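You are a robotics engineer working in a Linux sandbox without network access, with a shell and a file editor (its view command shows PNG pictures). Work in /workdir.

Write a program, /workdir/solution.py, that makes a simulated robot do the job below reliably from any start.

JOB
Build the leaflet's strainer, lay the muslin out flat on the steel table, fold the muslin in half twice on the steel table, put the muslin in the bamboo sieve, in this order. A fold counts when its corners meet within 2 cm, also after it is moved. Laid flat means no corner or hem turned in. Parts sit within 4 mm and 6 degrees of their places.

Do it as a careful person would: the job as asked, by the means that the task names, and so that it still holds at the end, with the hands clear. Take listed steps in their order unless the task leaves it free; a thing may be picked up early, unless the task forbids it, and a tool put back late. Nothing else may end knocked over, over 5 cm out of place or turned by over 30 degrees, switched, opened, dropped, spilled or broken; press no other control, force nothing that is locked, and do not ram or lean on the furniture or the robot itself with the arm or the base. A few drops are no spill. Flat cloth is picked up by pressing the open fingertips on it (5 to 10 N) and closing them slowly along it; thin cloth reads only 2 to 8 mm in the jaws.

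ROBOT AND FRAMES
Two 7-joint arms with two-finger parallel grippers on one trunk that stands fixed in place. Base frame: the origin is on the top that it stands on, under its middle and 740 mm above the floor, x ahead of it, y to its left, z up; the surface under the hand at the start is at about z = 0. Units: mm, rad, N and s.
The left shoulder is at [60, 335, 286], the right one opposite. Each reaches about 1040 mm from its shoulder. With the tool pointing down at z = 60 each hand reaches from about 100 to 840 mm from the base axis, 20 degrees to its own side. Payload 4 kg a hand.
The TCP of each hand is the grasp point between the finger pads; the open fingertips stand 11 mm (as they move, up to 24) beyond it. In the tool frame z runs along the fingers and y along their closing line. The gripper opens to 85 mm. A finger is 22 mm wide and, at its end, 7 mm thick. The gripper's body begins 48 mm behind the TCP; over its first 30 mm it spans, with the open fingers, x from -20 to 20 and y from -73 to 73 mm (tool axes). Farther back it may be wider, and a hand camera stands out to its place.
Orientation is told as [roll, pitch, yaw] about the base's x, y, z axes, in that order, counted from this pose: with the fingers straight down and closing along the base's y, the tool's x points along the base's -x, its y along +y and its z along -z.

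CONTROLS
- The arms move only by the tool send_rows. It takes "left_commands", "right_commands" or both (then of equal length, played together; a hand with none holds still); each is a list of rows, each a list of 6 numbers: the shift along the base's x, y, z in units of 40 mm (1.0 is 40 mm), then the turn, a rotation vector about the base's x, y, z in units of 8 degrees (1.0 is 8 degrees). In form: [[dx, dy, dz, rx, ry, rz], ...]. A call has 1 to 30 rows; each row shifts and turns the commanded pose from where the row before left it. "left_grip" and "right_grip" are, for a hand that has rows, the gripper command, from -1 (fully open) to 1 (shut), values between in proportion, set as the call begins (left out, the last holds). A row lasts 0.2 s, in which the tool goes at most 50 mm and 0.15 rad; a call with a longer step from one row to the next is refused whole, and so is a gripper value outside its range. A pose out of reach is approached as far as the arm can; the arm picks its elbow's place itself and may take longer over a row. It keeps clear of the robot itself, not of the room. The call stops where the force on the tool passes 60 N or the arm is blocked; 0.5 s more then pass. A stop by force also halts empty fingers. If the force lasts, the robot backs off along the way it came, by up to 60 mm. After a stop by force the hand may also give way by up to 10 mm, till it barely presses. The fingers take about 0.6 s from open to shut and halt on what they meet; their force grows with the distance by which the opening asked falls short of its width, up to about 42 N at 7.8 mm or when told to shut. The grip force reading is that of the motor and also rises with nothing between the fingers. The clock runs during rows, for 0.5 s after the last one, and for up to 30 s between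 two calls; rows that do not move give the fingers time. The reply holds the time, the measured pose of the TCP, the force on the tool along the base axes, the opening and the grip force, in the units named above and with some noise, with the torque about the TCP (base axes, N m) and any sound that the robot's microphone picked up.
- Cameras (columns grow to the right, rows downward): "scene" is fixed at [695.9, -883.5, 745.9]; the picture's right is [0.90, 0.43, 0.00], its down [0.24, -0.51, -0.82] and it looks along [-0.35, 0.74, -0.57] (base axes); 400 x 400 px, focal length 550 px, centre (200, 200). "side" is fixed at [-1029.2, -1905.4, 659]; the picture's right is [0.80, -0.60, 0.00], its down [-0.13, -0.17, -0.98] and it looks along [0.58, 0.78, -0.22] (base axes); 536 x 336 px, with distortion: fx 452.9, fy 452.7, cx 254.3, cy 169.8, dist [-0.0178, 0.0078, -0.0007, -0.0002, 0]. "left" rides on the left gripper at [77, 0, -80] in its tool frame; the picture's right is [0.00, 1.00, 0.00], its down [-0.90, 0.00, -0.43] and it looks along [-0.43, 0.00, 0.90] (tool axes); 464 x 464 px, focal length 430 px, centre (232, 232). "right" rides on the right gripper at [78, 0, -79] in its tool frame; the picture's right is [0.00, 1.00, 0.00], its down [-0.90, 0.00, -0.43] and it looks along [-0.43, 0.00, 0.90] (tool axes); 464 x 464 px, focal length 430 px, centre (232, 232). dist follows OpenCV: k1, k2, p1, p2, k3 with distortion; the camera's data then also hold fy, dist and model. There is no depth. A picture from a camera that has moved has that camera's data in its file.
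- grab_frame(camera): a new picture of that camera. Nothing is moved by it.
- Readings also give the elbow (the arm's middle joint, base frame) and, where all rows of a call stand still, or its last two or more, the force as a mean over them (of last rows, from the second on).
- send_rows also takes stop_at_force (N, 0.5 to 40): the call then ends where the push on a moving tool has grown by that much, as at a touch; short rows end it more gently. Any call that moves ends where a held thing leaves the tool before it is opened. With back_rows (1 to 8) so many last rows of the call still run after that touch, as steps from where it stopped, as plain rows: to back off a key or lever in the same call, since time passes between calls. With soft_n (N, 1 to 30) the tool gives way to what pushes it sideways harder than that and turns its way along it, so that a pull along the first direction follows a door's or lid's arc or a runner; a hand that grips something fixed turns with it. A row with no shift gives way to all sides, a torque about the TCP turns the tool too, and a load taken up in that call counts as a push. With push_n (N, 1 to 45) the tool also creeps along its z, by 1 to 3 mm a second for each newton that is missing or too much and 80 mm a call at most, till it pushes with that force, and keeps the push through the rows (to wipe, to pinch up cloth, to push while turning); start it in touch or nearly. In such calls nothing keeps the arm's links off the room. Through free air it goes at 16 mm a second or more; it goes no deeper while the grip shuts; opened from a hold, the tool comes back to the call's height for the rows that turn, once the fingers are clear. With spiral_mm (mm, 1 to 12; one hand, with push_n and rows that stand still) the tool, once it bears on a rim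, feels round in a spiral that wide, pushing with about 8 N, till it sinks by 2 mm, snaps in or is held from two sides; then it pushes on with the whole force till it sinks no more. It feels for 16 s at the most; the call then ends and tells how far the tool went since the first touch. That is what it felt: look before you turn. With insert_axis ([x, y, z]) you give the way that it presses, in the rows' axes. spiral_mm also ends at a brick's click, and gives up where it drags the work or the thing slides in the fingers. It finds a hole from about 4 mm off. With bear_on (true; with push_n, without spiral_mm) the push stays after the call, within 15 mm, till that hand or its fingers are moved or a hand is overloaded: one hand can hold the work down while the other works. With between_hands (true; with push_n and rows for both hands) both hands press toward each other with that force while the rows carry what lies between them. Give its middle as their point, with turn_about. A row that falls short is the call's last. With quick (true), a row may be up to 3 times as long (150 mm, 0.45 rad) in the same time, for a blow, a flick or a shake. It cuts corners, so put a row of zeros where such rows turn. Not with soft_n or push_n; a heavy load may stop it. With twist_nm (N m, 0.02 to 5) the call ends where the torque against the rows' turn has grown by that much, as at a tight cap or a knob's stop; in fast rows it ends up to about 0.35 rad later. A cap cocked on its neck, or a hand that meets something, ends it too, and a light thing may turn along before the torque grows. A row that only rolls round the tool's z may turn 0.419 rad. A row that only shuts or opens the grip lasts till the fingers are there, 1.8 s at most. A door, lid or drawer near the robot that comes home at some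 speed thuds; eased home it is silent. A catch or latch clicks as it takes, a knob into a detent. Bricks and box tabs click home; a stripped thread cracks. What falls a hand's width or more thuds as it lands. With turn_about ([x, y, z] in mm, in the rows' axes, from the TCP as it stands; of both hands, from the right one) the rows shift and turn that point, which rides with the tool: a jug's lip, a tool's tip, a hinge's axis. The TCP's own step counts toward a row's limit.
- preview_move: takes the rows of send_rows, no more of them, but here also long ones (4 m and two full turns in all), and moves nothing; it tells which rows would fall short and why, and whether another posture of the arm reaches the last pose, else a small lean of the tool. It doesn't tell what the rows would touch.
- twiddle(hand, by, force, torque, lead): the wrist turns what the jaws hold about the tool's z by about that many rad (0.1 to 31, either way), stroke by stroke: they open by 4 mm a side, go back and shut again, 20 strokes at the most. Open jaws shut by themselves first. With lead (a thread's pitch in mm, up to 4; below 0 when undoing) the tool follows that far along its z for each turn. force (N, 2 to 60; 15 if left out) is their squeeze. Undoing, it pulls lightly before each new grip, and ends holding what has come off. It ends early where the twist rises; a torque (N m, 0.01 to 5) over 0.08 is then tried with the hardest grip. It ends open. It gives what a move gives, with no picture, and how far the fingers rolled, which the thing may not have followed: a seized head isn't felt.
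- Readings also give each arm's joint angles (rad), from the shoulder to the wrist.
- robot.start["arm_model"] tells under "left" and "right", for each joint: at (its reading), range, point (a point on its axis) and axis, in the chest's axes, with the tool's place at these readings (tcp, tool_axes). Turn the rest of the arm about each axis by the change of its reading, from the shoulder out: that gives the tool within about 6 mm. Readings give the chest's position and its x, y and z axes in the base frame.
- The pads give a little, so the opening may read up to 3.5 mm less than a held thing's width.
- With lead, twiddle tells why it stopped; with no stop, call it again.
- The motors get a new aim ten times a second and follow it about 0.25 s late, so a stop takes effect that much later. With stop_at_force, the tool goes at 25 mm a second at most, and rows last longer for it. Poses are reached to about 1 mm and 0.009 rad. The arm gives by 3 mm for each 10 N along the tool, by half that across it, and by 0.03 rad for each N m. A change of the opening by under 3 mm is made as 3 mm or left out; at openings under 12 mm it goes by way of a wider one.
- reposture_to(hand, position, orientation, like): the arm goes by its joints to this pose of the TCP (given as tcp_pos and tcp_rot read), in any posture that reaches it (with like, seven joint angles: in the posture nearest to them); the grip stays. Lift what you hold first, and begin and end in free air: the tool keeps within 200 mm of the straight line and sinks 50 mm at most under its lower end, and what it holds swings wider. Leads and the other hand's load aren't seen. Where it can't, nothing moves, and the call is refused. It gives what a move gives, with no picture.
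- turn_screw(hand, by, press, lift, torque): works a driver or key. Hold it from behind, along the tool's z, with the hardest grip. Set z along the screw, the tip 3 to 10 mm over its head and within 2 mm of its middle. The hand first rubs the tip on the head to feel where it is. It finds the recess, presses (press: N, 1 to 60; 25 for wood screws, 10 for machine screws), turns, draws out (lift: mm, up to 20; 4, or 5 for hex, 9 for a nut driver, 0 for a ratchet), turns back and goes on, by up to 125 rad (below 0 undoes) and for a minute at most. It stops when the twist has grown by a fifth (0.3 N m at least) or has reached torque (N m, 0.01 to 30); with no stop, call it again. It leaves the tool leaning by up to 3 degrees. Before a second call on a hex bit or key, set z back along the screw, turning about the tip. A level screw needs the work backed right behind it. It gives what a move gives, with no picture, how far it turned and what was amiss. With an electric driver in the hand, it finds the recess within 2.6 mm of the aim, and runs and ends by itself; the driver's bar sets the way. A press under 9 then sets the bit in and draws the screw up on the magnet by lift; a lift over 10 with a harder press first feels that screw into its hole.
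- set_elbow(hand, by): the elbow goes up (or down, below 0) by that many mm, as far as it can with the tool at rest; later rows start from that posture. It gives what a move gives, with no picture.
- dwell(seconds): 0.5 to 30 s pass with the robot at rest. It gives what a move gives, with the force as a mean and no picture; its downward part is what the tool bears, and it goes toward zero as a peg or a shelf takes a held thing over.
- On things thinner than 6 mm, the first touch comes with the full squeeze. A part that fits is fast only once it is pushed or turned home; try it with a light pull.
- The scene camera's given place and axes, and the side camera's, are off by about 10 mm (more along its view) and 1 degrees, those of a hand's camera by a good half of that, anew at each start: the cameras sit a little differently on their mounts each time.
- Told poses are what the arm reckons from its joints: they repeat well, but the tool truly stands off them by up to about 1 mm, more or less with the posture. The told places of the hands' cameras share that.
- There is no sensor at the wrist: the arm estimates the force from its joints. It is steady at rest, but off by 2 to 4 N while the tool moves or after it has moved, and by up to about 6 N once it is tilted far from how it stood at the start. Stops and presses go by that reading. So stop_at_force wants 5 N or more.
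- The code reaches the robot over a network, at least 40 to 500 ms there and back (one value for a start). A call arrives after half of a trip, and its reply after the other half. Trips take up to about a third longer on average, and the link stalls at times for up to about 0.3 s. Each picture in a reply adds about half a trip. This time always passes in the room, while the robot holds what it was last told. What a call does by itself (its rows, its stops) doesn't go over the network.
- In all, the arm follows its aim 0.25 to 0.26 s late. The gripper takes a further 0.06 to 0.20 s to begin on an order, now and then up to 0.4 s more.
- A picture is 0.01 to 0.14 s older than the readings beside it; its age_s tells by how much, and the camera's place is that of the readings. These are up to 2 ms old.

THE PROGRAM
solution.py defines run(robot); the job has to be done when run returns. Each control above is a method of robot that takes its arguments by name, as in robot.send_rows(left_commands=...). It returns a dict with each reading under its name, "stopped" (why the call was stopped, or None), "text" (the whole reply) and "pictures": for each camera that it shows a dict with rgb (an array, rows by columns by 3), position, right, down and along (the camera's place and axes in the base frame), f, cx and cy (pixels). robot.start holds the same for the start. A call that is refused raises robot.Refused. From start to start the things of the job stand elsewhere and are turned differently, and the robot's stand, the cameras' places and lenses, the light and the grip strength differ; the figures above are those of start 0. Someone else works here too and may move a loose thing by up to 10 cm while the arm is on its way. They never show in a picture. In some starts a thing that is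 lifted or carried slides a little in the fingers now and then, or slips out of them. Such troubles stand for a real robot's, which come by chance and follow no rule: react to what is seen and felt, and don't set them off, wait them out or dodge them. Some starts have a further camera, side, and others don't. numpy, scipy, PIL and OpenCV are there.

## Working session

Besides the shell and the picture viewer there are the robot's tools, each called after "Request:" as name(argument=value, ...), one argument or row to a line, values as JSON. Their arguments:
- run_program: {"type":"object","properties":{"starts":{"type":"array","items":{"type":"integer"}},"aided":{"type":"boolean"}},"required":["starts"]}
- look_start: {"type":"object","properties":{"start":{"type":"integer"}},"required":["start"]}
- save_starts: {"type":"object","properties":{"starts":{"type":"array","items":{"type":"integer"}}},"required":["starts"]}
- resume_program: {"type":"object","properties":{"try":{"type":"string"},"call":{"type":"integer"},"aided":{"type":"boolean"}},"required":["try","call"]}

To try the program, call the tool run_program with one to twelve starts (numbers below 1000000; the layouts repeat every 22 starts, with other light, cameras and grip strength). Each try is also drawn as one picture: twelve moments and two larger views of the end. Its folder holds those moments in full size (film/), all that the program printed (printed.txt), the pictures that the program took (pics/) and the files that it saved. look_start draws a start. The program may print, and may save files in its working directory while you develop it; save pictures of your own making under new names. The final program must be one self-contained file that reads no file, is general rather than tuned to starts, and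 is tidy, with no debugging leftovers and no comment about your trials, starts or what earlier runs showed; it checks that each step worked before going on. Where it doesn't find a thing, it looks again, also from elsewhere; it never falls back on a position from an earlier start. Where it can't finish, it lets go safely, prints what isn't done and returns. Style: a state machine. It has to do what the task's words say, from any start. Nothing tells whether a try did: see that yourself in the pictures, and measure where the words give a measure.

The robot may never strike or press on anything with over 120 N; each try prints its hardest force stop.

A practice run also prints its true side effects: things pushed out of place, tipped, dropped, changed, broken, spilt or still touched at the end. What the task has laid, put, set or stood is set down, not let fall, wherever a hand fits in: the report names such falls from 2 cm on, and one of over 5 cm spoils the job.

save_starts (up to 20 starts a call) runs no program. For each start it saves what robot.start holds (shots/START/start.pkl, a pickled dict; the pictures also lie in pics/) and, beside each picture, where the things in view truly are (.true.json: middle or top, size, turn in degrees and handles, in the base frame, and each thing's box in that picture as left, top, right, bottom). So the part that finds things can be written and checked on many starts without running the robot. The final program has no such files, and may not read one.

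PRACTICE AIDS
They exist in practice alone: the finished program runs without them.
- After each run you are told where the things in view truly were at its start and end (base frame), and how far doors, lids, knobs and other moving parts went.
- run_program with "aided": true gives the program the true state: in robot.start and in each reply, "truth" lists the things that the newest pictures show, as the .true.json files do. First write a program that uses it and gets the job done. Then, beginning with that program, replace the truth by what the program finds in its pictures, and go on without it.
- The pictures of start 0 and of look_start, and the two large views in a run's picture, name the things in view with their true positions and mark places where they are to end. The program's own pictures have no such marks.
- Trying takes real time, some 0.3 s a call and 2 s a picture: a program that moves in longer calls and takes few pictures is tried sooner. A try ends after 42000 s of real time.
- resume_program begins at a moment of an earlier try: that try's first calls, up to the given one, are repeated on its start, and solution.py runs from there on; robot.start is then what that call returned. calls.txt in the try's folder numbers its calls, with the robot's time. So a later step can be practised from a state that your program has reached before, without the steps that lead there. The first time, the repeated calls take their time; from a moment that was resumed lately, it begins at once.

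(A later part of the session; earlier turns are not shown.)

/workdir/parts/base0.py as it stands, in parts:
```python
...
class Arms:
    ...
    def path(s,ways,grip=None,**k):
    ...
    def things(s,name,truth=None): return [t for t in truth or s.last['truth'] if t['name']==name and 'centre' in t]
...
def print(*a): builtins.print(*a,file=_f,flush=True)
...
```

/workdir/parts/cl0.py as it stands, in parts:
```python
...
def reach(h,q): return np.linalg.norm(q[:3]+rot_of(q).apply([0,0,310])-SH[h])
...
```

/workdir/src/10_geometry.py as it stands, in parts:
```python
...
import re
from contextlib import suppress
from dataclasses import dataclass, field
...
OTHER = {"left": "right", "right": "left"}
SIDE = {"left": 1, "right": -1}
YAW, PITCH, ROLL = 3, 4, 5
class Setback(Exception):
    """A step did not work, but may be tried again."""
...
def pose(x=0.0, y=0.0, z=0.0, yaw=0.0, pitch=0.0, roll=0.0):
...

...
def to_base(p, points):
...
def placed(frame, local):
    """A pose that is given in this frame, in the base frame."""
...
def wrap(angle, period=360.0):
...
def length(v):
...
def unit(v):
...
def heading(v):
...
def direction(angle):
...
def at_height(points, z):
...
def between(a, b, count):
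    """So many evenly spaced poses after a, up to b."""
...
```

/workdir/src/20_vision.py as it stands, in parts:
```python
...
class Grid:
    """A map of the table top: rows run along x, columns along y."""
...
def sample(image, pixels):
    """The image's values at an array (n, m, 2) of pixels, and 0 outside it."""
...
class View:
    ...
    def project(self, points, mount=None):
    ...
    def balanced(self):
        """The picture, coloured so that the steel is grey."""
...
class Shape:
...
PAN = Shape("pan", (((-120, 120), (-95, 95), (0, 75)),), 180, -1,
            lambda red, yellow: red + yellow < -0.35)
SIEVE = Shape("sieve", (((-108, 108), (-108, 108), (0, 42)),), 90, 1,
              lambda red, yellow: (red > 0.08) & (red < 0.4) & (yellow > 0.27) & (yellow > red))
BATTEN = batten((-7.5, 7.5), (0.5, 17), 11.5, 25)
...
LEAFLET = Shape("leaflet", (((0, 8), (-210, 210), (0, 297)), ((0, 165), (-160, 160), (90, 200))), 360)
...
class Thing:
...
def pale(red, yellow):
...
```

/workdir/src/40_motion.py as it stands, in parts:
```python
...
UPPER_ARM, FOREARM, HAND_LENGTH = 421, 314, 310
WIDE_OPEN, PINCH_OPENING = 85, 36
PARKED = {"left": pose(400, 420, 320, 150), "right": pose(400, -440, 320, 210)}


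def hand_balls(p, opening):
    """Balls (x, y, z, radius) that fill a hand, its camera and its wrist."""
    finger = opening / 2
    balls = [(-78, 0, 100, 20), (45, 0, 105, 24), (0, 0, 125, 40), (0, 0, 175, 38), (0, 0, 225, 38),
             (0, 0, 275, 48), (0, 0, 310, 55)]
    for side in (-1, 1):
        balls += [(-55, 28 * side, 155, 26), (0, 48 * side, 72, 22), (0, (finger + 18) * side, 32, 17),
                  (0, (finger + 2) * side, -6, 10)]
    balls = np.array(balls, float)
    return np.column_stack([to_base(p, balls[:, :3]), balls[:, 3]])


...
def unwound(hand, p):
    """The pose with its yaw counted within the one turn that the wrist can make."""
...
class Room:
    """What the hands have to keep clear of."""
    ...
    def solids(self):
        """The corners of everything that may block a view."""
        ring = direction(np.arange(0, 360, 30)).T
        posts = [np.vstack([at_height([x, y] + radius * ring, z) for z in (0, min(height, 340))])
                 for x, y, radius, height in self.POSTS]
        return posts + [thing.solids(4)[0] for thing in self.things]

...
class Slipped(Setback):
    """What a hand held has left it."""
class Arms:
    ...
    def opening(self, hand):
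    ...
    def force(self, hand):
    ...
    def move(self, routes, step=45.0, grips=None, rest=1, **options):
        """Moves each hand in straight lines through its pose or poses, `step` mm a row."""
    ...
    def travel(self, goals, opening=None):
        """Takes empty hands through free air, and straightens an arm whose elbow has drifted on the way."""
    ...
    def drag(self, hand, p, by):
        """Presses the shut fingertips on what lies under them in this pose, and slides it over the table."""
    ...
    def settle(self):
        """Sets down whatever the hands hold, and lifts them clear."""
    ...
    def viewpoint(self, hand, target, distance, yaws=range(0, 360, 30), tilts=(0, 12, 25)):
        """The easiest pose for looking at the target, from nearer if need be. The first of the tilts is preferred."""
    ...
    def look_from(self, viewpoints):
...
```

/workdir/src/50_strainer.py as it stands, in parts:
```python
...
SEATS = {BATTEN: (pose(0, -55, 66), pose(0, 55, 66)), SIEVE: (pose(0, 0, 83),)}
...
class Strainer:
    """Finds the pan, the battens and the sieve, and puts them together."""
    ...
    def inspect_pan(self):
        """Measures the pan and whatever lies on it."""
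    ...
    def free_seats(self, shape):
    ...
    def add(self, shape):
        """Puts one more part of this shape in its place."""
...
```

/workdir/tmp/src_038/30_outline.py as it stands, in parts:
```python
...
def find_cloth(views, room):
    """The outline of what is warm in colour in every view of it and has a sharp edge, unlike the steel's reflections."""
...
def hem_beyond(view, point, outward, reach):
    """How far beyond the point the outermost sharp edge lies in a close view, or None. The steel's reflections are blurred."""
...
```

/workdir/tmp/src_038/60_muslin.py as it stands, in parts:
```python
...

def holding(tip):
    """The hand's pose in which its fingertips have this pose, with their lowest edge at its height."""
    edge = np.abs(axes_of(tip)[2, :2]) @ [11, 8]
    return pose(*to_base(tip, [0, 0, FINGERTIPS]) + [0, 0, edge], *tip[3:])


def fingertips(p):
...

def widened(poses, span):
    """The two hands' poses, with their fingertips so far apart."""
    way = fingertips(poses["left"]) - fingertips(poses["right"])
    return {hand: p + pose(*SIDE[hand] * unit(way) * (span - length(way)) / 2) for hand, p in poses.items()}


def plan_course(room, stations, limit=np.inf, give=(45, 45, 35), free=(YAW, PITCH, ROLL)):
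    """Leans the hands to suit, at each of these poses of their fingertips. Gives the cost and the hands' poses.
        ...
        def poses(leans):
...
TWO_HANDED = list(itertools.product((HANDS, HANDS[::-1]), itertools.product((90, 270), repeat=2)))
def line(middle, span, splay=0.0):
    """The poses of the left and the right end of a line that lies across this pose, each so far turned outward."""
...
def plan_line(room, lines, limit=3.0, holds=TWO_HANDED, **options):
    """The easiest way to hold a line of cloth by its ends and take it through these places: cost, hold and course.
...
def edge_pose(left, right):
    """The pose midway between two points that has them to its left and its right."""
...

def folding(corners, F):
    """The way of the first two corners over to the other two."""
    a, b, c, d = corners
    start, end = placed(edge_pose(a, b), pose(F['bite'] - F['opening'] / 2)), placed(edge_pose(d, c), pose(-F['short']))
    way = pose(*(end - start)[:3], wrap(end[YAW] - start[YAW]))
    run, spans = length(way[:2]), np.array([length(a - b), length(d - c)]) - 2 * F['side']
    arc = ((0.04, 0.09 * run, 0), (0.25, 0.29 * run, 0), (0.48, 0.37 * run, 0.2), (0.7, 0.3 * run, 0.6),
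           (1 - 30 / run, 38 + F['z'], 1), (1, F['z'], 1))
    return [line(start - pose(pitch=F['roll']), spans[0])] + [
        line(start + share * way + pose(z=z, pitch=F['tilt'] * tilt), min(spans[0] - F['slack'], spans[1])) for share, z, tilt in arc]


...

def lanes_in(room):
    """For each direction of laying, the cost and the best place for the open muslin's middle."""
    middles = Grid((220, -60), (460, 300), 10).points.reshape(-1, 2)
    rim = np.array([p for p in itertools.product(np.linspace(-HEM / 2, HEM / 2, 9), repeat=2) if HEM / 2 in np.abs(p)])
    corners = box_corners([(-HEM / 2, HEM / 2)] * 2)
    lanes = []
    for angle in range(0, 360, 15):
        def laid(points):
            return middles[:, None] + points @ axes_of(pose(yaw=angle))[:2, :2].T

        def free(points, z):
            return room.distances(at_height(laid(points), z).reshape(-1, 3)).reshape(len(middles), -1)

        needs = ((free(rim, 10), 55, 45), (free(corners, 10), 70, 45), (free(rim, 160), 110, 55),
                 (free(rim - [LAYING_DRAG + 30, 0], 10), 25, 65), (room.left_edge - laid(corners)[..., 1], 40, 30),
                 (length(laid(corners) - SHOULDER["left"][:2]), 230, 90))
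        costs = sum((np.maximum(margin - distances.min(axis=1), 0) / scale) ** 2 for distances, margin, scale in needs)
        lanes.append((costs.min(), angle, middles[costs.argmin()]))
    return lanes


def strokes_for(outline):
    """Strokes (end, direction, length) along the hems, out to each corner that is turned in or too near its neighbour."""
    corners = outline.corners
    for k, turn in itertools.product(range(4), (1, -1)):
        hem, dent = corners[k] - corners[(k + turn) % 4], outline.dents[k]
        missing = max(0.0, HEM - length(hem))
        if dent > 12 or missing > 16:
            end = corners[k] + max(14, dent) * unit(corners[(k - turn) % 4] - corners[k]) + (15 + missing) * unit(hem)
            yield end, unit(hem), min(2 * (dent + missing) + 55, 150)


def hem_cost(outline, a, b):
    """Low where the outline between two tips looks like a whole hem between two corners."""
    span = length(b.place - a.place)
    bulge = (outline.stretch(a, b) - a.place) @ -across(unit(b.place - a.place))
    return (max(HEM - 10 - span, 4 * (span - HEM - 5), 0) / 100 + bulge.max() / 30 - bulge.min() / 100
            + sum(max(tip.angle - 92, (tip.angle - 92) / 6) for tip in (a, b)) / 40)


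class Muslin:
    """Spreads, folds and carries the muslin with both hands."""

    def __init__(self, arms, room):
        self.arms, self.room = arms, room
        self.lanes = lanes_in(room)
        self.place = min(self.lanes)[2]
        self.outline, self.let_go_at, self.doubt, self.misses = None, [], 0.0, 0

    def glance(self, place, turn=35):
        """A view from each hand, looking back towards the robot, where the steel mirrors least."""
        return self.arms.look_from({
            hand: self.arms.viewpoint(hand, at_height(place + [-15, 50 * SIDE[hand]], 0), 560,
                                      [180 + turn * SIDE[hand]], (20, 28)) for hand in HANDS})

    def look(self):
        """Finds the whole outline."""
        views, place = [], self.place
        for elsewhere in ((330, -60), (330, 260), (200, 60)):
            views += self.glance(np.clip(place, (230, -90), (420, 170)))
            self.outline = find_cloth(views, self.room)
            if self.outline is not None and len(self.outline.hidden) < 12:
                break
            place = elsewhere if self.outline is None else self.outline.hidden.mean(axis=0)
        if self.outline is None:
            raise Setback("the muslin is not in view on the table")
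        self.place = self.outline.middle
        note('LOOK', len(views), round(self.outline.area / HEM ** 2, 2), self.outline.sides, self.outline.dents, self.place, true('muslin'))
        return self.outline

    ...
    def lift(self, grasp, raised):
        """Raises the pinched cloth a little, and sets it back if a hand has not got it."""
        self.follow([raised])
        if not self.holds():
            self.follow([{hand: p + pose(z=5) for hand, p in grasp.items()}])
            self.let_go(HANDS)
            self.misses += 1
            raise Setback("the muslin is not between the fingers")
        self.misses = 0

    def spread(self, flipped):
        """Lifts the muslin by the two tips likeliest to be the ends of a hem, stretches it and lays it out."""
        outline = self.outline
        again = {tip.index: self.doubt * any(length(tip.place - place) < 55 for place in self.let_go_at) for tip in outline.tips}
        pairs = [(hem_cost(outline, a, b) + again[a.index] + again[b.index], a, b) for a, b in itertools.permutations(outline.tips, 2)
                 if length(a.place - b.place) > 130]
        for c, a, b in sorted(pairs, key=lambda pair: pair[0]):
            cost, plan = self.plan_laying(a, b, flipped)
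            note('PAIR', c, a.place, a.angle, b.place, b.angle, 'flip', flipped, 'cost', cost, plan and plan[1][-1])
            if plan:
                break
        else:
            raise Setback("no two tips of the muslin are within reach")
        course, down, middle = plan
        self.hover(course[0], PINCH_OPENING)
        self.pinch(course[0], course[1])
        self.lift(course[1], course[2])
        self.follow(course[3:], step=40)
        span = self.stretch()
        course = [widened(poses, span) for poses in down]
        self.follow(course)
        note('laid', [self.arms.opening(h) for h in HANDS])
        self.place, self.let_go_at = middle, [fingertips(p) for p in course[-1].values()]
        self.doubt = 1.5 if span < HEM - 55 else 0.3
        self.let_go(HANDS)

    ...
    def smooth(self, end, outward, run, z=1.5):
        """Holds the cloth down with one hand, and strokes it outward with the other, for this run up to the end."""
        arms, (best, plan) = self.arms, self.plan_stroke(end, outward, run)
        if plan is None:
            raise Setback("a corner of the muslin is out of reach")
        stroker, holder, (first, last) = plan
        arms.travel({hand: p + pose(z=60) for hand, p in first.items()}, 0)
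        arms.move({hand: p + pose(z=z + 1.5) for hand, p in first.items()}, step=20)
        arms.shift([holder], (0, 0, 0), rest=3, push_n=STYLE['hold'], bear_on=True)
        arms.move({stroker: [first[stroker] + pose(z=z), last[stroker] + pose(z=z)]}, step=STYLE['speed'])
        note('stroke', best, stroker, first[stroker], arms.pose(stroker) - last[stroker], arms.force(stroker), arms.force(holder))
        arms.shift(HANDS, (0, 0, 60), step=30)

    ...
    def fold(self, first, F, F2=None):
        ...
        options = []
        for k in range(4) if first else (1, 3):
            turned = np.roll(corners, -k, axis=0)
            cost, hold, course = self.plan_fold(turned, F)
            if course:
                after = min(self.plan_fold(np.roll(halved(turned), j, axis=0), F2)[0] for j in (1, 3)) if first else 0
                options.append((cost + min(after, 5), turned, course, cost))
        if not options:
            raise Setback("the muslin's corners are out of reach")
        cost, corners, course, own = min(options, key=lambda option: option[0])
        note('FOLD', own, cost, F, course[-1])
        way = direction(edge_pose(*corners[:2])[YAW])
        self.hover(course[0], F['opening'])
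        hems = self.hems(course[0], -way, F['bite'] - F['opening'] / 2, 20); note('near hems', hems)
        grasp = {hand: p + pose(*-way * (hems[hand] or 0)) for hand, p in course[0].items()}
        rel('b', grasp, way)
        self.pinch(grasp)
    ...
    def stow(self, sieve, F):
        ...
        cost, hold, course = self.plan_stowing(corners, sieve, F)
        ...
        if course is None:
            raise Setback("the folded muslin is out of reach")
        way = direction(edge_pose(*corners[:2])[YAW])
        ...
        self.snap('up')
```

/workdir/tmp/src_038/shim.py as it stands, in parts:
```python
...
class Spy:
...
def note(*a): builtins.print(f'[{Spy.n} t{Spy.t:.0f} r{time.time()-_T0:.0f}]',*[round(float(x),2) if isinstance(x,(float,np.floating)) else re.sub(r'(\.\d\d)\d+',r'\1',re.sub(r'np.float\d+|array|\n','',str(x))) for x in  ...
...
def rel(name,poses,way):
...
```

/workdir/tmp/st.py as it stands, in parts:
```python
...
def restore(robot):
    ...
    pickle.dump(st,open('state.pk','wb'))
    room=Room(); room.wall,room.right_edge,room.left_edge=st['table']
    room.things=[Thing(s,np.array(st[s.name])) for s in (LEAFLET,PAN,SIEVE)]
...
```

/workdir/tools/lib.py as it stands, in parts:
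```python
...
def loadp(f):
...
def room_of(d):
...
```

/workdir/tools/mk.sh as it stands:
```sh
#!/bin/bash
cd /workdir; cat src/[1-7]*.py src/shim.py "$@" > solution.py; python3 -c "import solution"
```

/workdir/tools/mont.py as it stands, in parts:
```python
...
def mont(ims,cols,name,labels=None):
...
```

```bash
cd /workdir; python3 - <<'E'
s=open('src/60_muslin.py').read()
a=s.index('def holding(tip)'); b=s.index('def widened')
piece=s[a:b]
m=open('src/40_motion.py').read()
m=m.replace('def hand_balls(p, opening):',piece+'def hand_balls(p, opening):')
m=m.replace("WIDE_OPEN, PINCH_OPENING = 85, 36\n","WIDE_OPEN, PINCH_OPENING = 85, 36\nFINGERTIPS = 24   # how far the shut fingertips stand beyond the grasp point\n")
open('src/40_motion.py','w').write(m)
keep=s[s.index('def widened'):s.index('def folding')]
lanes=s[s.index('def lanes_in'):s.index('def strokes_for')].replace("laid(corners)[..., 1], 40, 30)","laid(corners)[..., 1], 50, 35)")
hem=s[s.index('def hem_cost'):s.index('class Muslin')]
open('src/60_courses.py','w').write('''

# ---------------------------------------------------------------- courses for the muslin

HEM = 315            # the muslin's side
LAYING_DRAG = 60     # how far its trailing end is drawn over the table
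EDGE_INSET = 9       # how far inside an edge the middle between the open fingertips comes down
END_INSET = 24       # and how far from that edge's ends


@dataclass(frozen=True)
class Stack:
    """How to handle the muslin with so many layers."""
    size: tuple
    opening: float   # of the fingers before a pinch
    lean: float      # that lets one fingertip bear on the cloth and the other on the table
    skim: float      # the height at which a fingertip passes just over it
    flap: float      # how far its edge, once smoothed, lies beyond the place where it was let go
    creep: float     # how far a pinch draws it along


STACKS = (Stack((HEM, HEM), 34, 2, 2.5, 28, 8), Stack((HEM, 156), 37, 3, 4.5, 33, 12), Stack((158, 155), 41, 4, 8, 0, 0))


'''+keep+'''def edge_grip(a, b, stack, insets=(END_INSET, END_INSET)):
    """Where to pinch the edge from a to b: the pose midway between the hands, their span, and their line."""
    left, right = a + insets[0] * unit(b - a), b + insets[1] * unit(a - b)
    middle, span = placed(edge_pose(left, right), pose(EDGE_INSET)), length(left - right)
    return middle, span, line(middle - pose(pitch=stack.lean), span)


def folding(corners, stack):
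    """The way of the first two corners over to the other two."""
    a, b, c, d = corners
    start, span, grip = edge_grip(a, b, stack)
    end = placed(edge_pose(d, c), pose(-stack.flap))
    way = pose(*(end - start)[:3], wrap(end[YAW] - start[YAW]))
    run, rest = length(way[:2]), stack.skim + 4
    arc = ((0.04, 0.09 * run, 0), (0.25, 0.29 * run, 0), (0.48, 0.37 * run, 5), (0.7, 0.3 * run, 15),
           (1 - 30 / run, 38 + rest, 25), (1, rest, 25))
    span = min(span - 1, length(d - c) - 2 * END_INSET)
    return [grip] + [line(start + share * way + pose(z=z, pitch=tilt), span) for share, z, tilt in arc]


def halved(corners):
    """The corners once the first two lie on the other two, beginning with the crease's ends."""
    a, b, c, d = corners
    return np.array([(a + d) / 2, (b + c) / 2, c, d])


def stowing(corners, sieve, turn):
    """The way of the folded muslin's first two corners up and into the sieve, with the rest trailing behind them."""
    a, b, c, d = corners
    start, span, grip = edge_grip(a, b, STACKS[2], (20, 20))
    floor = pose(*sieve[:2], sieve[2] + 4, start[YAW] + wrap(sieve[YAW] + turn - start[YAW]))
    end = 25 - length(a + b - c - d) / 4
    lift = [placed(start, pose(ahead, 0, z)) for ahead, z in ((4, 45), (50, 130), (90, 190))]
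    lay = [placed(floor, pose(end + behind, 0, z)) for behind, z in ((148, 225), (148, 150), (70, 95), (20, 42), (0, 8))]
    carry = between(lift[-1], lay[0], 4)[:-1]
    carry[:, 2] = lay[0][2]
    return [grip] + [line(p, span - 3) for p in lift + list(carry) + lay]


def trailing(start, middle, angle, tilt):
    """The way of a line of cloth up till the rest hangs free, and its way down so that the rest trails into a lane."""
    drop = HEM - 15
    end = placed(pose(*middle, 0, start[YAW] + wrap(angle - start[YAW])), pose(HEM / 2 - 32))
    down = [placed(end, pose(-behind, 0, z, 0, lean * tilt)) for behind, z, lean in
            ((drop + LAYING_DRAG, drop + 30, 0), (0.5 * drop + 45, 0.5 * drop, 0), (40, 28, 1), (0, 6, 1))]
    up = start + pose(z=down[0][2])
    return [up, *between(up, down[0], 1 + int(abs(end[YAW] - start[YAW]) / 35))], down


'''+lanes+'''def shortfall(outline, stack):
    """By how much each of the outline's sides is too short."""
    return np.maximum(np.tile(stack.size, 2) - outline.sides, 0)


def strokes_for(outline, stack, diagonal):
    """Strokes (end, direction, length) out to each corner that is turned in or too near its neighbour."""
    corners, missing = outline.corners, shortfall(outline, stack)
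    for k, dent in enumerate(outline.dents):
        hems = unit(corners[k] - corners[[(k + 1) % 4, k - 1]])
        if diagonal and dent > 12:
            yield corners[k] + 8 * hems.sum(axis=0), unit(hems.sum(axis=0)), min(2 * dent + 50, 150)
        for hem, other, short in zip(hems, hems[::-1], missing[[k, k - 1]]):
            if short > 16 or dent > 12 and not diagonal:
                yield corners[k] - max(14, dent) * other + (15 + short) * hem, hem, min(2 * (dent + short) + 55, 150)


'''+hem.rstrip()+'\n')
E
rm src/60_muslin.py
cat > src/65_muslin.py <<'E'


# ---------------------------------------------------------------- the muslin

SIEVE_WALLS = Shape("sieve", tuple(box for wall in ((99, 108), (-108, -99))
                                  for box in ((wall, (-108, 108), (0, 42)), ((-108, 108), wall, (0, 42)))), 90)


class OutOfReach(Setback):
    """The muslin lies where the hands cannot work on it."""


class Muslin:
    """Spreads, folds and carries the muslin with both hands."""

    def __init__(self, arms, room):
        self.arms, self.room = arms, room
        self.lanes = lanes_in(room)
        self.place, self.outline = min(self.lanes)[2], None
        self.folds, self.fold_way = 0, None
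        self.lays, self.turned, self.shifts, self.misses = 0, False, 0, 0
        self.flaws = []                       # how rumpled it was before each smoothing since it was last put down
        self.tried_tips, self.doubt = [], 0.0

    # ---- looking

    def glance(self, place):
        """A view from each hand, looking back towards the robot, where the steel mirrors least."""
        return self.arms.look_from({
            hand: self.arms.viewpoint(hand, at_height(place + [-15, 50 * SIDE[hand]], 0), 560,
                                      [180 + 35 * SIDE[hand]], (20, 28)) for hand in HANDS})

    def look(self):
        """Finds the outline, and looks from elsewhere for as long as that shows more of it."""
        views, place, unseen = [], self.place, np.inf
        for elsewhere in ((330, -60), (330, 260), (200, 60), None):
            views += self.glance(np.clip(place, (230, -90), (420, 170)))
            self.outline, place = find_cloth(views, self.room), elsewhere
            if self.outline is not None:
                if not 12 <= len(self.outline.hidden) < unseen - 8:
                    break
                place, unseen = self.outline.hidden.mean(axis=0), len(self.outline.hidden)
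        if self.outline is None:
            raise Setback("the muslin is not in view on the table")
        self.place = self.outline.middle
        note('LOOK', len(views), round(self.outline.area / HEM ** 2, 2), self.outline.sides, self.outline.dents, self.place, true('muslin'))

    def hems(self, poses, outward, expected):
        """How far beyond the expected distance from each hand's fingertips in these poses its camera sees the cloth end."""
        found = {}
        for hand, p in poses.items():
            view, inward = self.arms.look(hand), unit(fingertips(poses[OTHER[hand]]) - fingertips(p))
            for aside in (0, 15, 30, 45):
                beyond = hem_beyond(view, fingertips(p) + expected * outward + aside * inward, outward, 21)
                if beyond is not None:
                    found.setdefault(hand, beyond)
        note('hems', found)
        return found

    @property
    def stack(self):
        return STACKS[self.folds]

    @property
    def cover(self):
        """The area that it covers, as a share of what it should."""
        return self.outline.area / np.prod(self.stack.size)

    @property
    def flaw(self):
        return np.maximum([*self.outline.dents - 8, *shortfall(self.outline, self.stack) - 10], 0).sum()

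    def is_in_shape(self):
        """Whether it lacks no more than smoothing."""
        if self.cover < (0.74 if self.turned and self.lays > 1 else 0.85):
            return False
        return (self.outline.sides < np.tile(self.stack.size, 2) * 1.03 + 9).all()

    def is_neat(self):
        """Whether no corner or hem is turned in. A corner that only curls up looks a little blunt however often it is stroked."""
        allowance = 4 * (len(self.flaws) > 1)
        return (self.cover > 0.92 and self.outline.dents.max() <= 12 + allowance
                and shortfall(self.outline, self.stack).max() <= 16 + allowance)

    def yields_to_smoothing(self):
        least = 3 if self.turned or self.folds else 1
        return len(self.flaws) < least or len(self.flaws) < 5 and self.flaw < self.flaws[-1] - 6

    def lies_in(self, sieve):
        """Whether the sieve's floor is covered with cloth, and its rim is bare."""
        self.arms.park("left")
        view = self.arms.look_at("right", sieve.pose[:3], 370, [270], [0])
        points = Grid((-104, -104), (105, 105), 2.0).points
        out = np.abs(points).max(axis=-1)
        floor, rim = (sample(SIEVE.coloured(*view.tint), view.project(to_base(sieve.pose, at_height(points, z)))) for z in (8, 42))
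        note('END', floor[out < 60].mean(), rim[out > 103].mean(), true('muslin'))
        return floor[out < 60].mean() < 0.4 and rim[out > 103].mean() > 0.8

    # ---- handling

    def follow(self, course, step=30, **options):
        self.arms.move({hand: [poses[hand] for poses in course] for hand in course[0]}, step=step, **options)

    def carry(self, course, first, last, step):
        """Follows part of a course. If a hand has lost the cloth, takes it back to where the course began."""
        arms = self.arms
        try:
            self.follow(course[first:last], step)
            if min(map(arms.opening, HANDS)) < 0.4:
                raise Slipped("the muslin is not between the fingers")
        except Setback:
            reached = np.argmin([length(poses["left"] - arms.pose("left")) for poses in course[:last]])
            back = course[reached:0:-1] + [{hand: p + pose(z=self.stack.skim + 2) for hand, p in course[0].items()}]
            self.follow(back, step, despite_slips=True)
            self.let_go()
            self.misses, self.flaws = self.misses + 1, []
            raise

    def hover(self, poses, opening):
        self.arms.travel({hand: p + pose(z=85) for hand, p in poses.items()}, opening)

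    def pinch(self, poses, gathered=None):
        """Presses the open fingertips on the cloth, gathers it between the hands if asked to, and closes them along it."""
        arms = self.arms
        arms.move({hand: p + pose(z=6) for hand, p in poses.items()}, step=20, rest=2)
        arms.shift(HANDS, (0, 0, 0), rest=7, push_n=9)
        if gathered and length(gathered["left"] - poses["left"]) > 3:
            arms.move({hand: arms.pose(hand) + gathered[hand] - poses[hand] for hand in HANDS}, step=8, push_n=9)
        arms.grip(HANDS, 0, push_n=9)
        note('pinched', [arms.opening(h) for h in HANDS])

    def take_edge(self, course, inward):
        """Pinches the edge at which a course begins, after a close look at it, and lifts it a little."""
        self.hover(course[0], self.stack.opening)
        hems = self.hems(course[0], -inward, EDGE_INSET)
        if len(hems) < 2 and not self.misses:
            self.misses += 1
            raise Setback("the muslin's edge is not where it was")
        course[0] = {hand: p - pose(*inward * hems.get(hand, 0)) for hand, p in course[0].items()}
        rel('b', course[0], inward)
        self.pinch(course[0])
        self.carry(course, 1, 2, 30)

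    def let_go(self, opening=PINCH_OPENING):
        self.arms.grip(HANDS, opening)
        self.arms.shift(HANDS, (0, 0, 70), step=18, rest=0)

    def put_down(self, opening):
        self.let_go(opening)
        self.misses, self.flaws = 0, []

    def shift(self):
        """Draws it over the table, by its leading edge, to a lane that suits the way it lies."""
        yaw = heading(self.outline.box[1] - self.outline.box[0])
        goal = min(lane for lane in self.lanes if abs(wrap(lane[1] - yaw, 90)) <= 8)[2]
        if length(goal - self.place) < 35:
            goal = goal + 55 * direction(270 + 135 * self.shifts)
        self.shifts += 1
        way, rim = unit(goal - self.place), self.outline.points
        point = rim[(unit(rim - self.place) @ way).argmax()] - 30 * way
        plans = [plan_course(self.room, [{hand: unwound(hand, pose(*point, 0, yaw)) + pose(*by)} for by in ((0, 0), goal - self.place)])
                 for hand in HANDS for yaw in range(0, 360, 60)]
        (hand, press), = min(plans, key=lambda plan: plan[0])[1][0].items()
        note('SHIFT', hand, press, goal, min(p[0] for p in plans))
        self.arms.drag(hand, press + pose(z=self.stack.skim), goal - self.place)
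        self.place = goal

    # ---- smoothing

    def plan_stroke(self, end, outward, run):
        best, plan = 2.0, None
        for back, hands, turn, yaw in itertools.product((140, 180), (HANDS, HANDS[::-1]), (90, 270, 0, 180), (180, 120, 240)):
            (stroker, holder), extra = hands, 0.4 * (turn % 180 == 0)
            hold = unwound(holder, pose(*end - min(run + back, HEM) * outward, 0, yaw))
            first = unwound(stroker, pose(*end - run * outward, 0, heading(outward) + turn))
            if extra < best:
                cost, course = plan_course(self.room, [{holder: hold, stroker: first + pose(*ahead * outward)} for ahead in (0, run)],
                                           best - extra, give=(45, 25, 35))
                if course:
                    best, plan = cost + extra - 0.05, (stroker, holder, course)
        return plan

    def stroke(self, end, outward, run):
        """Holds the cloth down with one hand and brushes outward just over it with the other. Tells whether they could reach."""
        arms, plan = self.arms, self.plan_stroke(end, outward, run)
        if plan is None:
            note('UNREACHED', end, outward)
            return False
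        stroker, holder, (first, last) = plan
        arms.travel({hand: p + pose(z=60) for hand, p in first.items()}, 0)
        arms.move({hand: p + pose(z=self.stack.skim) for hand, p in first.items()}, step=20)
        arms.shift([holder], (0, 0, 0), rest=3, push_n=20, bear_on=True)
        arms.move({stroker: last[stroker] + pose(z=self.stack.skim)}, step=5, stop_at_force=9)
        note('stroke', arms.readings['stopped'], stroker, first[stroker], arms.pose(stroker) - last[stroker], arms.force(stroker), arms.force(holder))
        arms.shift(HANDS, (0, 0, 60), step=30)
        return True

    def smooth(self):
        """Strokes out what is turned in, by turns along the hems and along the diagonals."""
        note('PASS', len(self.flaws))
        reached = [self.stroke(*stroke) for stroke in strokes_for(self.outline, self.stack, len(self.flaws) % 2)]
        if reached and not any(reached):
            raise OutOfReach("a corner of the muslin is out of reach")
        self.flaws.append(self.flaw)

    def uncurl(self, poses, way, flap):
        """Strokes out the curls that the fingers have left in an edge."""
        for hand, p in poses.items():
            outward = unit(fingertips(p) - fingertips(poses[OTHER[hand]]))
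            self.stroke(fingertips(p) + (flap + 15) * way + 10 * outward, way, flap + 50)
        snap(self.arms, 'stroked', poses, way)

    # ---- laying out

    def plan_laying(self, lifting, start, span, splay, tilt, free):
        """The easiest way on from the first lines of a lift to laying the muslin out in a lane: up, down, and its middle then."""
        holds = [hold for hold in TWO_HANDED if plan_line(self.room, lifting[:1], 1.5, [hold], free=free)[2]]
        best, plan = min(self.lanes)[0] + 2, None
        for extra, angle, middle in sorted((cost + abs(wrap(angle - start[YAW])) / 300, angle, middle)
                                           for cost, angle, middle in self.lanes):
            if extra + 0.25 > best:
                break
            up, down = trailing(start, middle, angle, tilt)
            lines = lifting + [line(p, span, splay) for p in up + down] + [line(down[-1], HEM - 30, splay)]
            cost, _, course = plan_line(self.room, lines, min(1.5, best - extra), holds, free=free)
            if course:
                best, plan = cost + extra, (course[:-1 - len(down)], course[-1 - len(down):-1], middle)
        return plan

    def plan_spreading(self, a, b, flipped):
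        """Plans lifting the muslin by two tips, and laying it out with the same or the other face up."""
        inset = 16 + 5 * (self.misses % 3)
        tips = [pose(*tip.place - inset * tip.outward, 0, heading(tip.outward)) for tip in ((a, b) if flipped else (b, a))]
        start, splay, way = edge_pose(*tips), 135 if flipped else 45, (tips[0] - tips[1])[:2]
        for tip, side in zip(tips, (1, -1)):
            tip[YAW] = start[YAW] + side * splay + wrap(tip[YAW] - start[YAW] - side * splay)
        span = min(length(way), HEM - 50)
        gathered = [tip - pose(*side * unit(way) * (length(way) - span) / 2) for tip, side in zip(tips, (1, -1))]
        return self.plan_laying([tips, gathered, [tip + pose(z=60) for tip in gathered]], start, span, splay, 0, (YAW, PITCH))

    def spread(self):
        """Lifts the muslin by the two tips likeliest to be the ends of a hem, draws it taut between them and lays it out."""
        arms, outline, flipped = self.arms, self.outline, self.lays % 4 == 0

        def cost(pair):
            tried = sum(length(tip.place - place) < 55 for tip in pair for place in self.tried_tips)
            return hem_cost(outline, *pair) + self.doubt * tried

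        for a, b in sorted(itertools.permutations(outline.tips, 2), key=cost)[:10]:
            plan = self.plan_spreading(a, b, flipped) if length(a.place - b.place) > 130 else None
            note('PAIR', cost((a, b)), a.place, a.angle, b.place, b.angle, 'flip', flipped, plan and plan[1][-1])
            if plan:
                break
        else:
            raise OutOfReach("no two tips of the muslin are within reach")
        up, down, middle = plan
        self.tried_tips, self.doubt = [a.place, b.place], 0.3 * self.misses
        self.hover(up[0], PINCH_OPENING)
        self.pinch(up[0], up[1])
        self.carry(up[1:], 1, 2, 30)
        self.follow(up[3:], 40, despite_slips=True)
        self.follow([widened(up[-1], HEM - 28)], 3, stop_at_force=7, despite_slips=True)
        span = length(fingertips(arms.pose("left")) - fingertips(arms.pose("right"))) - 8
        note('stretch', 0, span + 8, [arms.opening(h) for h in HANDS])
        down = [widened(poses, span) for poses in down]
        self.follow(down, despite_slips=True)
        self.put_down(PINCH_OPENING)
        self.place, self.lays, self.turned = middle, self.lays + 1, flipped
        self.tried_tips, self.doubt = [fingertips(p) for p in down[-1].values()], 1.5 if span < HEM - 55 else 0.3

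    def turn_over(self):
        """Turns the open muslin over by its soundest hem, so that corners tucked under it come to lie on top."""
        corners, dents = self.outline.corners, np.maximum(self.outline.dents - 8, 0)
        for ends in sorted(([k, (k + 1) % 4] for k in range(4)), key=lambda ends: dents[ends].max()):
            start, span, grip = edge_grip(*corners[ends], self.stack, END_INSET + np.minimum(2 * dents[ends], 36))
            plan = self.plan_laying([grip, line(start + pose(z=60), span - 2)], start, span - 2, 0, 20, (PITCH,))
            note('PAIR', 0, corners[ends[0]], 0, corners[ends[1]], 0, 'TURN', plan and plan[1][-1])
            if plan:
                break
        else:
            raise OutOfReach("no hem of the muslin is within reach")
        up, down, middle = plan
        self.take_edge(up, direction(start[YAW]))
        self.follow(up[2:], 40, despite_slips=True)
        self.follow(down, despite_slips=True)
        self.put_down(48)
        self.place, self.lays, self.turned = middle, self.lays + 1, True
        way = unit(np.mean([fingertips(p) for p in down[-1].values()], axis=0) - middle)
        snap(self.arms, 'up', down[-1], way)
        self.uncurl(down[-1], way, self.stack.flap)

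    # ---- folding and stowing

    def plan_edge(self, lines, limit=4.0):
        cost, _, course = plan_line(self.room, lines, limit, give=(25, 35, 35), free=(PITCH,))
        return cost, course

    def fold(self):
        """Lays one edge on the opposite one: the edge for which this fold and the next are easiest."""
        options = []
        for k in (1, 3) if self.folds else range(4):
            corners = np.roll(self.outline.corners, -k, axis=0)
            cost, course = self.plan_edge(folding(corners, self.stack))
            if course and not self.folds:
                cost += min(5, *(self.plan_edge(folding(np.roll(halved(corners), j, axis=0), STACKS[1]))[0] for j in (1, 3)))
            options.append((cost, corners, course))
        _, corners, course = min(options, key=lambda option: option[0])
        note('FOLD', self.folds, [o[0] for o in options])
        if course is None:
            raise OutOfReach("the muslin's corners are out of reach")
        stack, way = self.stack, direction(edge_pose(*corners[:1:-1])[YAW])
        self.take_edge(course, direction(edge_pose(*corners[:2])[YAW]))
        self.carry(course, 2, -1, 18)
        hems = self.hems(course[-1], way, stack.flap - stack.creep)
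        down = {hand: p + pose(*way * (hems.get(hand, hems.get(OTHER[hand], 0)) - stack.creep)) for hand, p in course[-1].items()}
        self.follow([down], 10, despite_slips=True)
        self.put_down(48)
        self.folds, self.fold_way, self.place = self.folds + 1, way, halved(corners).mean(axis=0)
        snap(self.arms, 'up', down, way)
        self.uncurl(down, way, stack.flap)

    def stow(self, sieve):
        """Takes the folded muslin by its last crease and lays it in the sieve."""
        self.room.things = [Thing(SIEVE_WALLS, sieve.pose) if thing is sieve else thing for thing in self.room.things]
        corners = max((np.roll(self.outline.box, k, axis=0) for k in range(4)),
                      key=lambda corners: direction(edge_pose(*corners[:2])[YAW]) @ self.fold_way)
        cost, course = min((self.plan_edge(stowing(corners, sieve.pose, turn)) for turn in range(0, 360, 90)), key=lambda plan: plan[0])
        note('STOW', cost)
        if course is None:
            raise OutOfReach("the folded muslin is out of reach")
        self.take_edge(course, direction(edge_pose(*corners[:2])[YAW]))
        self.carry(course, 2, -4, 25)
        self.follow(course[-4:], 15, despite_slips=True)
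        self.put_down(26)
E
cat > src/70_job.py <<'E'


# ---------------------------------------------------------------- the state machine

State = Enum("State", "SURVEY INSPECT ADD_BATTEN ADD_SIEVE ASSESS SPREAD SMOOTH TURN_OVER SHIFT FOLD STOW VERIFY DONE")


class Job:
    """Each state's action gives the next state. A setback leads to the state's fallback, which looks again."""

    def __init__(self, robot):
        self.robot, self.room = robot, Room()
        self.arms = Arms(robot, self.room)
        self.strainer = Strainer(self.arms, self.room)
        self.muslin = None
        self.built = self.laid_flat = self.stowed = False
        # For each state: its action, its fallback, and how often it may be entered.
        self.states = {
            State.SURVEY: (self.survey, State.SURVEY, 3),
            State.INSPECT: (self.inspect, State.INSPECT, 36),
            State.ADD_BATTEN: (self.add_batten, State.INSPECT, 16),
            State.ADD_SIEVE: (self.add_sieve, State.INSPECT, 8),
            State.ASSESS: (self.assess, State.ASSESS, 90),
            State.SPREAD: (self.spread, State.ASSESS, 25),
            State.SMOOTH: (self.smooth, State.ASSESS, 30),
            State.TURN_OVER: (self.turn_over, State.ASSESS, 10),
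            State.SHIFT: (self.shift, State.ASSESS, 10),
            State.FOLD: (self.fold, State.ASSESS, 14),
            State.STOW: (self.stow, State.ASSESS, 8),
            State.VERIFY: (self.verify, State.ASSESS, 8)}

    def run(self):
        state, entries = State.SURVEY, Counter()
        while state is not State.DONE:
            action, fallback, limit = self.states[state]
            entries[state] += 1
            if entries[state] > limit:
                break
            note('STATE', state.name)
            try:
                state = action()
            except OutOfReach as setback:
                note('SETBACK', setback)
                print(f"{state.name}: {setback}")
                state = State.SHIFT
            except (Setback, self.robot.Refused) as setback:
                note('SETBACK', setback)
                print(f"{state.name}: {setback}")
                state = fallback
                with suppress(Setback, self.robot.Refused):
                    self.arms.settle()
        with suppress(Setback, self.robot.Refused):
            self.arms.settle()
            self.arms.park(*HANDS)
        print("Done." if state is State.DONE else "Not done: " + ", ".join(self.steps_left()) + ".")

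    def steps_left(self):
        steps = {"building the strainer": self.built, "laying the muslin out flat": self.laid_flat,
                 "folding the muslin twice": self.laid_flat and self.muslin.folds == 2, "putting the muslin in the sieve": False}
        return [step for step, done in steps.items() if not done]

    def survey(self):
        self.strainer.survey()
        return State.INSPECT

    def inspect(self):
        strainer = self.strainer
        strainer.inspect_pan()
        note('pan', strainer.pan.pose, [(p.pose, round(p.match, 2)) for k in SEATS for p in strainer.parts[k]], true('pan'), true('sieve'))
        self.built = not strainer.free_seats(SIEVE)
        if not self.built:
            return State.ADD_BATTEN if strainer.free_seats(BATTEN) and not strainer.parts[SIEVE] else State.ADD_SIEVE
        self.muslin = self.muslin or Muslin(self.arms, self.room)
        keep(self)
        return State.VERIFY if self.stowed else State.ASSESS

    def add_batten(self):
        self.strainer.add(BATTEN)
        return State.INSPECT

    def add_sieve(self):
        self.strainer.add(SIEVE)
        return State.INSPECT

    def assess(self):
        """Looks at the muslin and chooses what it needs. After a fold that has gone wrong it is spread out anew."""
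        muslin = self.muslin
        muslin.look()
        if muslin.is_in_shape():
            if muslin.is_neat():
                self.laid_flat = True
                note('FLAT', muslin.folds)
                return State.STOW if muslin.folds == 2 else State.FOLD
            if muslin.yields_to_smoothing():
                return State.SMOOTH
            if not muslin.folds and muslin.cover > 0.89:
                return State.TURN_OVER
        muslin.folds = 0
        return State.SPREAD

    def spread(self):
        self.muslin.spread()
        return State.ASSESS

    def smooth(self):
        self.muslin.smooth()
        return State.ASSESS

    def turn_over(self):
        self.muslin.turn_over()
        return State.ASSESS

    def shift(self):
        self.muslin.shift()
        return State.ASSESS

    def fold(self):
        self.muslin.fold()
        return State.ASSESS

    def stow(self):
        self.strainer.inspect_pan()
        if not self.strainer.free_seats(SIEVE):
            self.muslin.stow(self.strainer.parts[SIEVE][0])
            self.stowed = True
        return State.INSPECT

    def verify(self):
        self.stowed = self.muslin.lies_in(self.strainer.parts[SIEVE][0])
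        if not self.stowed:
            raise Setback("the muslin does not lie wholly in the sieve")
        return State.DONE


def run(robot):
    Job(robot).run()
E
sed -i 's/^from contextlib import suppress/from collections import Counter\nfrom contextlib import suppress/' src/10_geometry.py
python3 - <<'E'
s=open('/workdir/src/40_motion.py').read()
s=s.replace("return posts + [thing.solids(4)[0] for thing in self.things]","return posts + [thing.solids(4)[0] if thing.shape is LEAFLET else np.vstack(thing.solids(4)) for thing in self.things]")
open('/workdir/src/40_motion.py','w').write(s)
E
cat >> src/shim.py <<'E'
def snap(arms,name,poses,way):
    if Spy.truth: arms.robot.grab_frame(camera='scene'); note(name,true('muslin')); rel(name[0],poses,way)
def keep(job):
    arms,S,room=job.arms,job.strainer,job.room; note('BUILT')
    pickle.dump(dict(mounts=arms.mounts,casts=arms.casts,leaflet=S.leaflet.pose,pan=S.pan.pose,sieve=S.parts[SIEVE][0].pose,table=(room.wall,room.right_edge,room.left_edge)),open('state.pk','wb'))
E
cat > tmp/r_full.py <<'E'
def run(robot):
  try:
    job=Job(Spy(robot)); a,f,n=job.states[State.ASSESS]; job.states[State.ASSESS]=(a,f,18); job.run()
  except Exception as e: note(traceback.format_exc()); print('EXC',e)
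E
rm src/x_build.py; tools/mk.sh tmp/r_full.py
cat > tmp/t.py <<'E'
exec(open('/workdir/tools/lib.py').read())
import os
true=lambda *a:None; note=print; ims=[]
class A:
    def __init__(s,V): s.V=list(V)
    def park(s,*a): pass
    def look_at(s,*a): return s.V.pop(0)
for d in sorted(glob.glob('runs/03[2-8]_*')):
    if not os.path.exists(d+'/log.txt') or ' END ' not in open(d+'/log.txt').read(): continue
    v=loadp(sorted(glob.glob(d+'/p*.pkl'))[-1]); room=room_of(d); M=Muslin.__new__(Muslin); M.arms=A([v]); print(d,end=' '); M.lies_in(room.things[2])
    r,y=v.tint; print('   cloth',np.percentile(r[200:260,200:260],[10,50,90]).round(2)*100,np.percentile(y[200:260,200:260],[10,50,90]).round(2)*100)
    im=v.balanced.clip(0,255).astype(np.uint8)[70:394,70:394].copy(); ims.append(im)
mont(ims[-10:],5,'tmp/v.png')
E
python3 tmp/t.py
```

```text
runs/032_start32 END 0.029690754 1.0 None
   cloth [-2.  2.  8.] [ 9. 11. 15.]
runs/034_start22 END 0.3394364 0.6803378 None
   cloth [ 6.  7. 15.] [12. 14. 33.]
runs/034_start25 END 0.0 0.9992206 None
   cloth [6. 7. 8.] [12. 13. 14.]
runs/034_start32 END 0.008328695 1.0 None
   cloth [0. 4. 8.] [ 9. 11. 15.]
runs/034_start34 END 0.0 0.92910296 None
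   cloth [6. 6. 7.] [13. 13. 14.]
runs/036_start34 END 0.0 0.89551955 None
   cloth [6. 6. 7.] [13. 13. 14.]
runs/038_start36 END 0.0 0.8689458 None
   cloth [6. 6. 6.] [12. 13. 13.]
runs/038_start37 END 0.0 0.9995399 None
   cloth [6. 6. 7.] [12. 13. 13.]
runs/038_start41 END 0.0 0.7934242 None
   cloth [6. 6. 7.] [12. 13. 13.]
runs/038_start42 END 0.0 0.99085176 None
   cloth [5. 6. 6.] [12. 12. 13.]
runs/038_start43 END 0.0 0.8080937 None
   cloth [3. 5. 6.] [11. 13. 14.]
```

View /workdir/tmp/v.png

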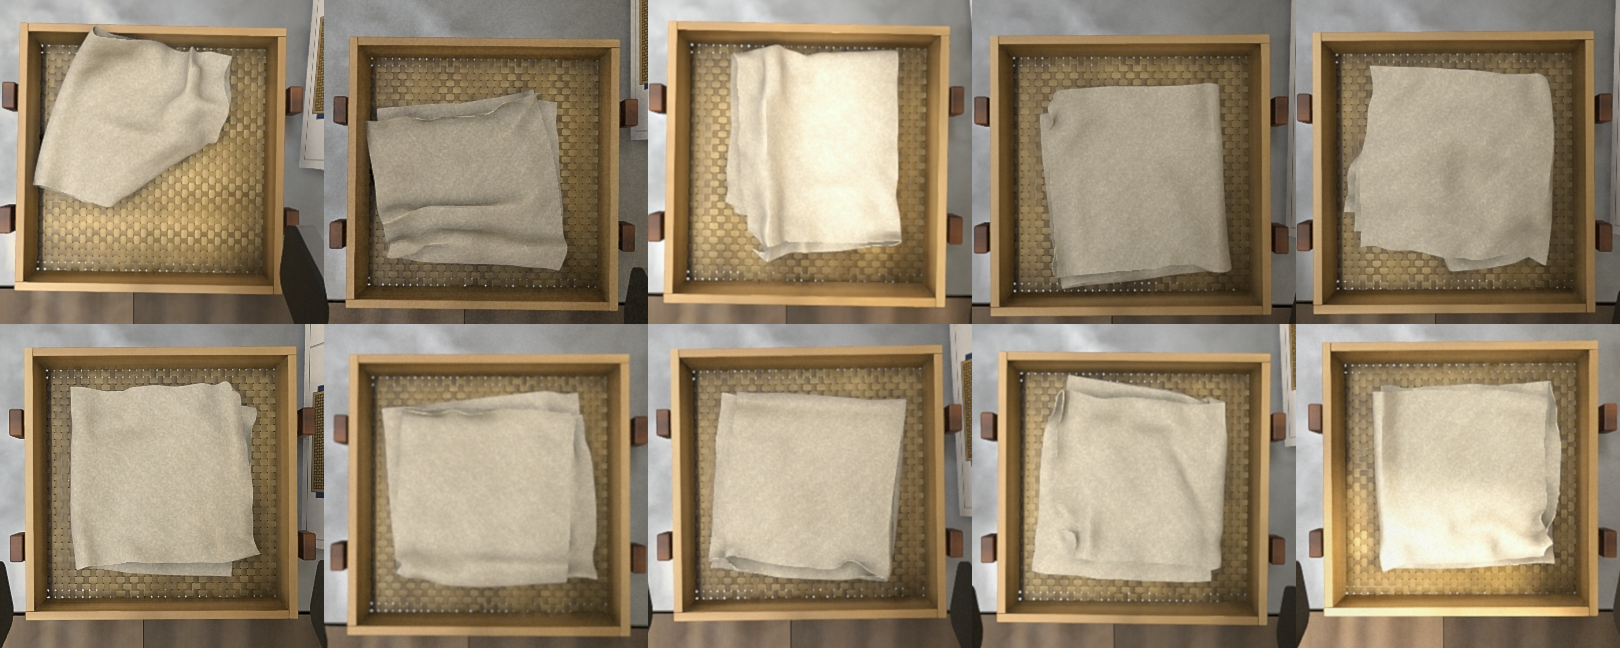

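```bash
cd /workdir; cat > tools/sub.py <<'E'
def sub(f,*pairs):
    f='/workdir/src/'+f; s=open(f).read()
    for a,b in pairs:
        assert s.count(a)==1,(f,s.count(a),a)
        s=s.replace(a,b)
    open(f,'w').write(s)
E
python3 - <<'E'
exec(open('/workdir/tools/sub.py').read())
sub('65_muslin.py',('''        floor, rim = (sample(SIEVE.coloured(*view.tint), view.project(to_base(sieve.pose, at_height(points, z)))) for z in (8, 42))
        note('END', floor[out < 60].mean(), rim[out > 103].mean(), true('muslin'))
        return floor[out < 60].mean() < 0.4 and rim[out > 103].mean() > 0.8
''','''        cloth = pale(*view.tint) & view.clear
        floor, rim = (sample(cloth, view.project(to_base(sieve.pose, at_height(points, z)))) for z in (8, 42))
        note('END', floor[out < 60].mean(), rim[out > 101].mean(), true('muslin'))
        return floor[out < 60].mean() > 0.5 and rim[out > 101].mean() < 0.06
'''))
s=open('/workdir/tools/st.py').read()
s=s[:s.index("    room=Room(); room.wall")]+'''    job=Job(robot); room,arms,S=job.room,job.arms,job.strainer; room.wall,room.right_edge,room.left_edge=st['table']
    room.things=[Thing(s,np.array(st[s.name])) for s in (LEAFLET,PAN,SIEVE)]
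    arms.mounts={h:np.array(m) for h,m in st['mounts'].items()}; arms.casts={h:np.array(m) for h,m in st.get('casts',{}).items()}
    arms.last_yaw={h:unwound(h,arms.pose(h))[3] for h in HANDS}
    S.leaflet,S.pan=room.things[:2]; S.parts[SIEVE]=room.things[2:]; job.muslin=Muslin(arms,room)
    job.states[State.SURVEY]=(lambda:State.ASSESS,None,1)
    return job
\'\'\')
'''
open('/workdir/tools/st.py','w').write(s)
E
python3 tmp/t.py | grep END; python3 tools/st.py 016_start14:167 034_start34:172
cat > tmp/r.py <<'E'
def run(robot):
  try:
    job=restore(Spy(robot)); a,f,n=job.states[State.ASSESS]; job.states[State.ASSESS]=(a,f,6)
    job.muslin.look(); job.muslin.shift(); job.muslin.look(); job.muslin.turn_over(); job.run()
  except Exception as e: note(traceback.format_exc()); print('EXC',e)
E
tools/mk.sh tmp/st.py tmp/r.py
```

```text
runs/032_start32 END 0.9618021 0.0 None
runs/034_start22 END 0.6460953 0.011416537 None
runs/034_start25 END 1.0 0.0 None
runs/034_start32 END 0.9907113 0.0 None
runs/034_start34 END 1.0 0.0 None
runs/036_start34 END 1.0 0.0 None
runs/038_start36 END 1.0 0.0 None
runs/038_start37 END 1.0 0.0 None
runs/038_start41 END 1.0 0.0 None
runs/038_start42 END 1.0 0.0 None
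runs/038_start43 END 1.0 0.04451063 None
```

Request:
resume_program(
  try="034_start34",
  call=172,
  aided=true,
)

```text
start 34: the program ran to its end; ended at 729 s after 147 calls; force stops 0; side effects: none; picture: runs/041_start34/film.png
truly, at the start (base frame, mm): sieve batten middle [495.0, 222.0, 13.0], turned -89.0 degrees; sieve batten middle [628.0, 295.0, 13.0], turned -80.0 degrees; bamboo sieve middle [269.0, 219.0, 21.0], turned -100.0 degrees; muslin middle [258.0, -27.0, 16.0], its own corners [[380.0, 12.0, 2.0], [315.0, 80.0, 2.0], [193.0, -60.0, 1.0], [263.0, -137.0, 1.0]], 27% lying open; steel table top [320.0, -4.0, 0.0], turned 90.0 degrees; bamboo sieve top [269.0, 219.0, 4.0], turned 80.0 degrees; strainer leaflet middle [602.0, -176.0, 133.0], turned -91.0 degrees; light switch rocker middle [734.0, 200.0, 453.0], turned to 7.0 degrees (shut -7.0, open 7.0); blue syrup pan middle [340.0, -320.0, 38.0], turned 0.0 degrees
truly, at the end (base frame, mm): sieve batten middle [340.0, -374.0, 79.0], turned 0.0 degrees; sieve batten middle [340.0, -264.0, 79.0], turned 0.0 degrees; bamboo sieve middle [340.0, -318.0, 104.0], turned -89.0 degrees; muslin middle [388.0, 222.0, 2.0], its own corners [[363.0, 394.0, 7.0], [538.0, 139.0, 9.0], [532.0, 130.0, 15.0], [358.0, 376.0, 18.0]], 51% lying open; steel table top [320.0, -4.0, 0.0], turned 90.0 degrees; bamboo sieve top [340.0, -318.0, 87.0], turned -179.0 degrees; blue syrup pan middle [340.0, -319.0, 38.0], turned 0.0 degrees; strainer leaflet middle [602.0, -176.0, 133.0], turned -91.0 degrees; light switch rocker middle [734.0, 200.0, 453.0], turned to 7.0 degrees (shut -7.0, open 7.0)
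truly, parts that move: light switch rocker turns from -7 (shut) to 7 (open) degrees: 7 at the start, 7 to 7 on the way, 7 at the end
Not done: building the strainer, folding the muslin twice, putting the muslin in the sieve.
```

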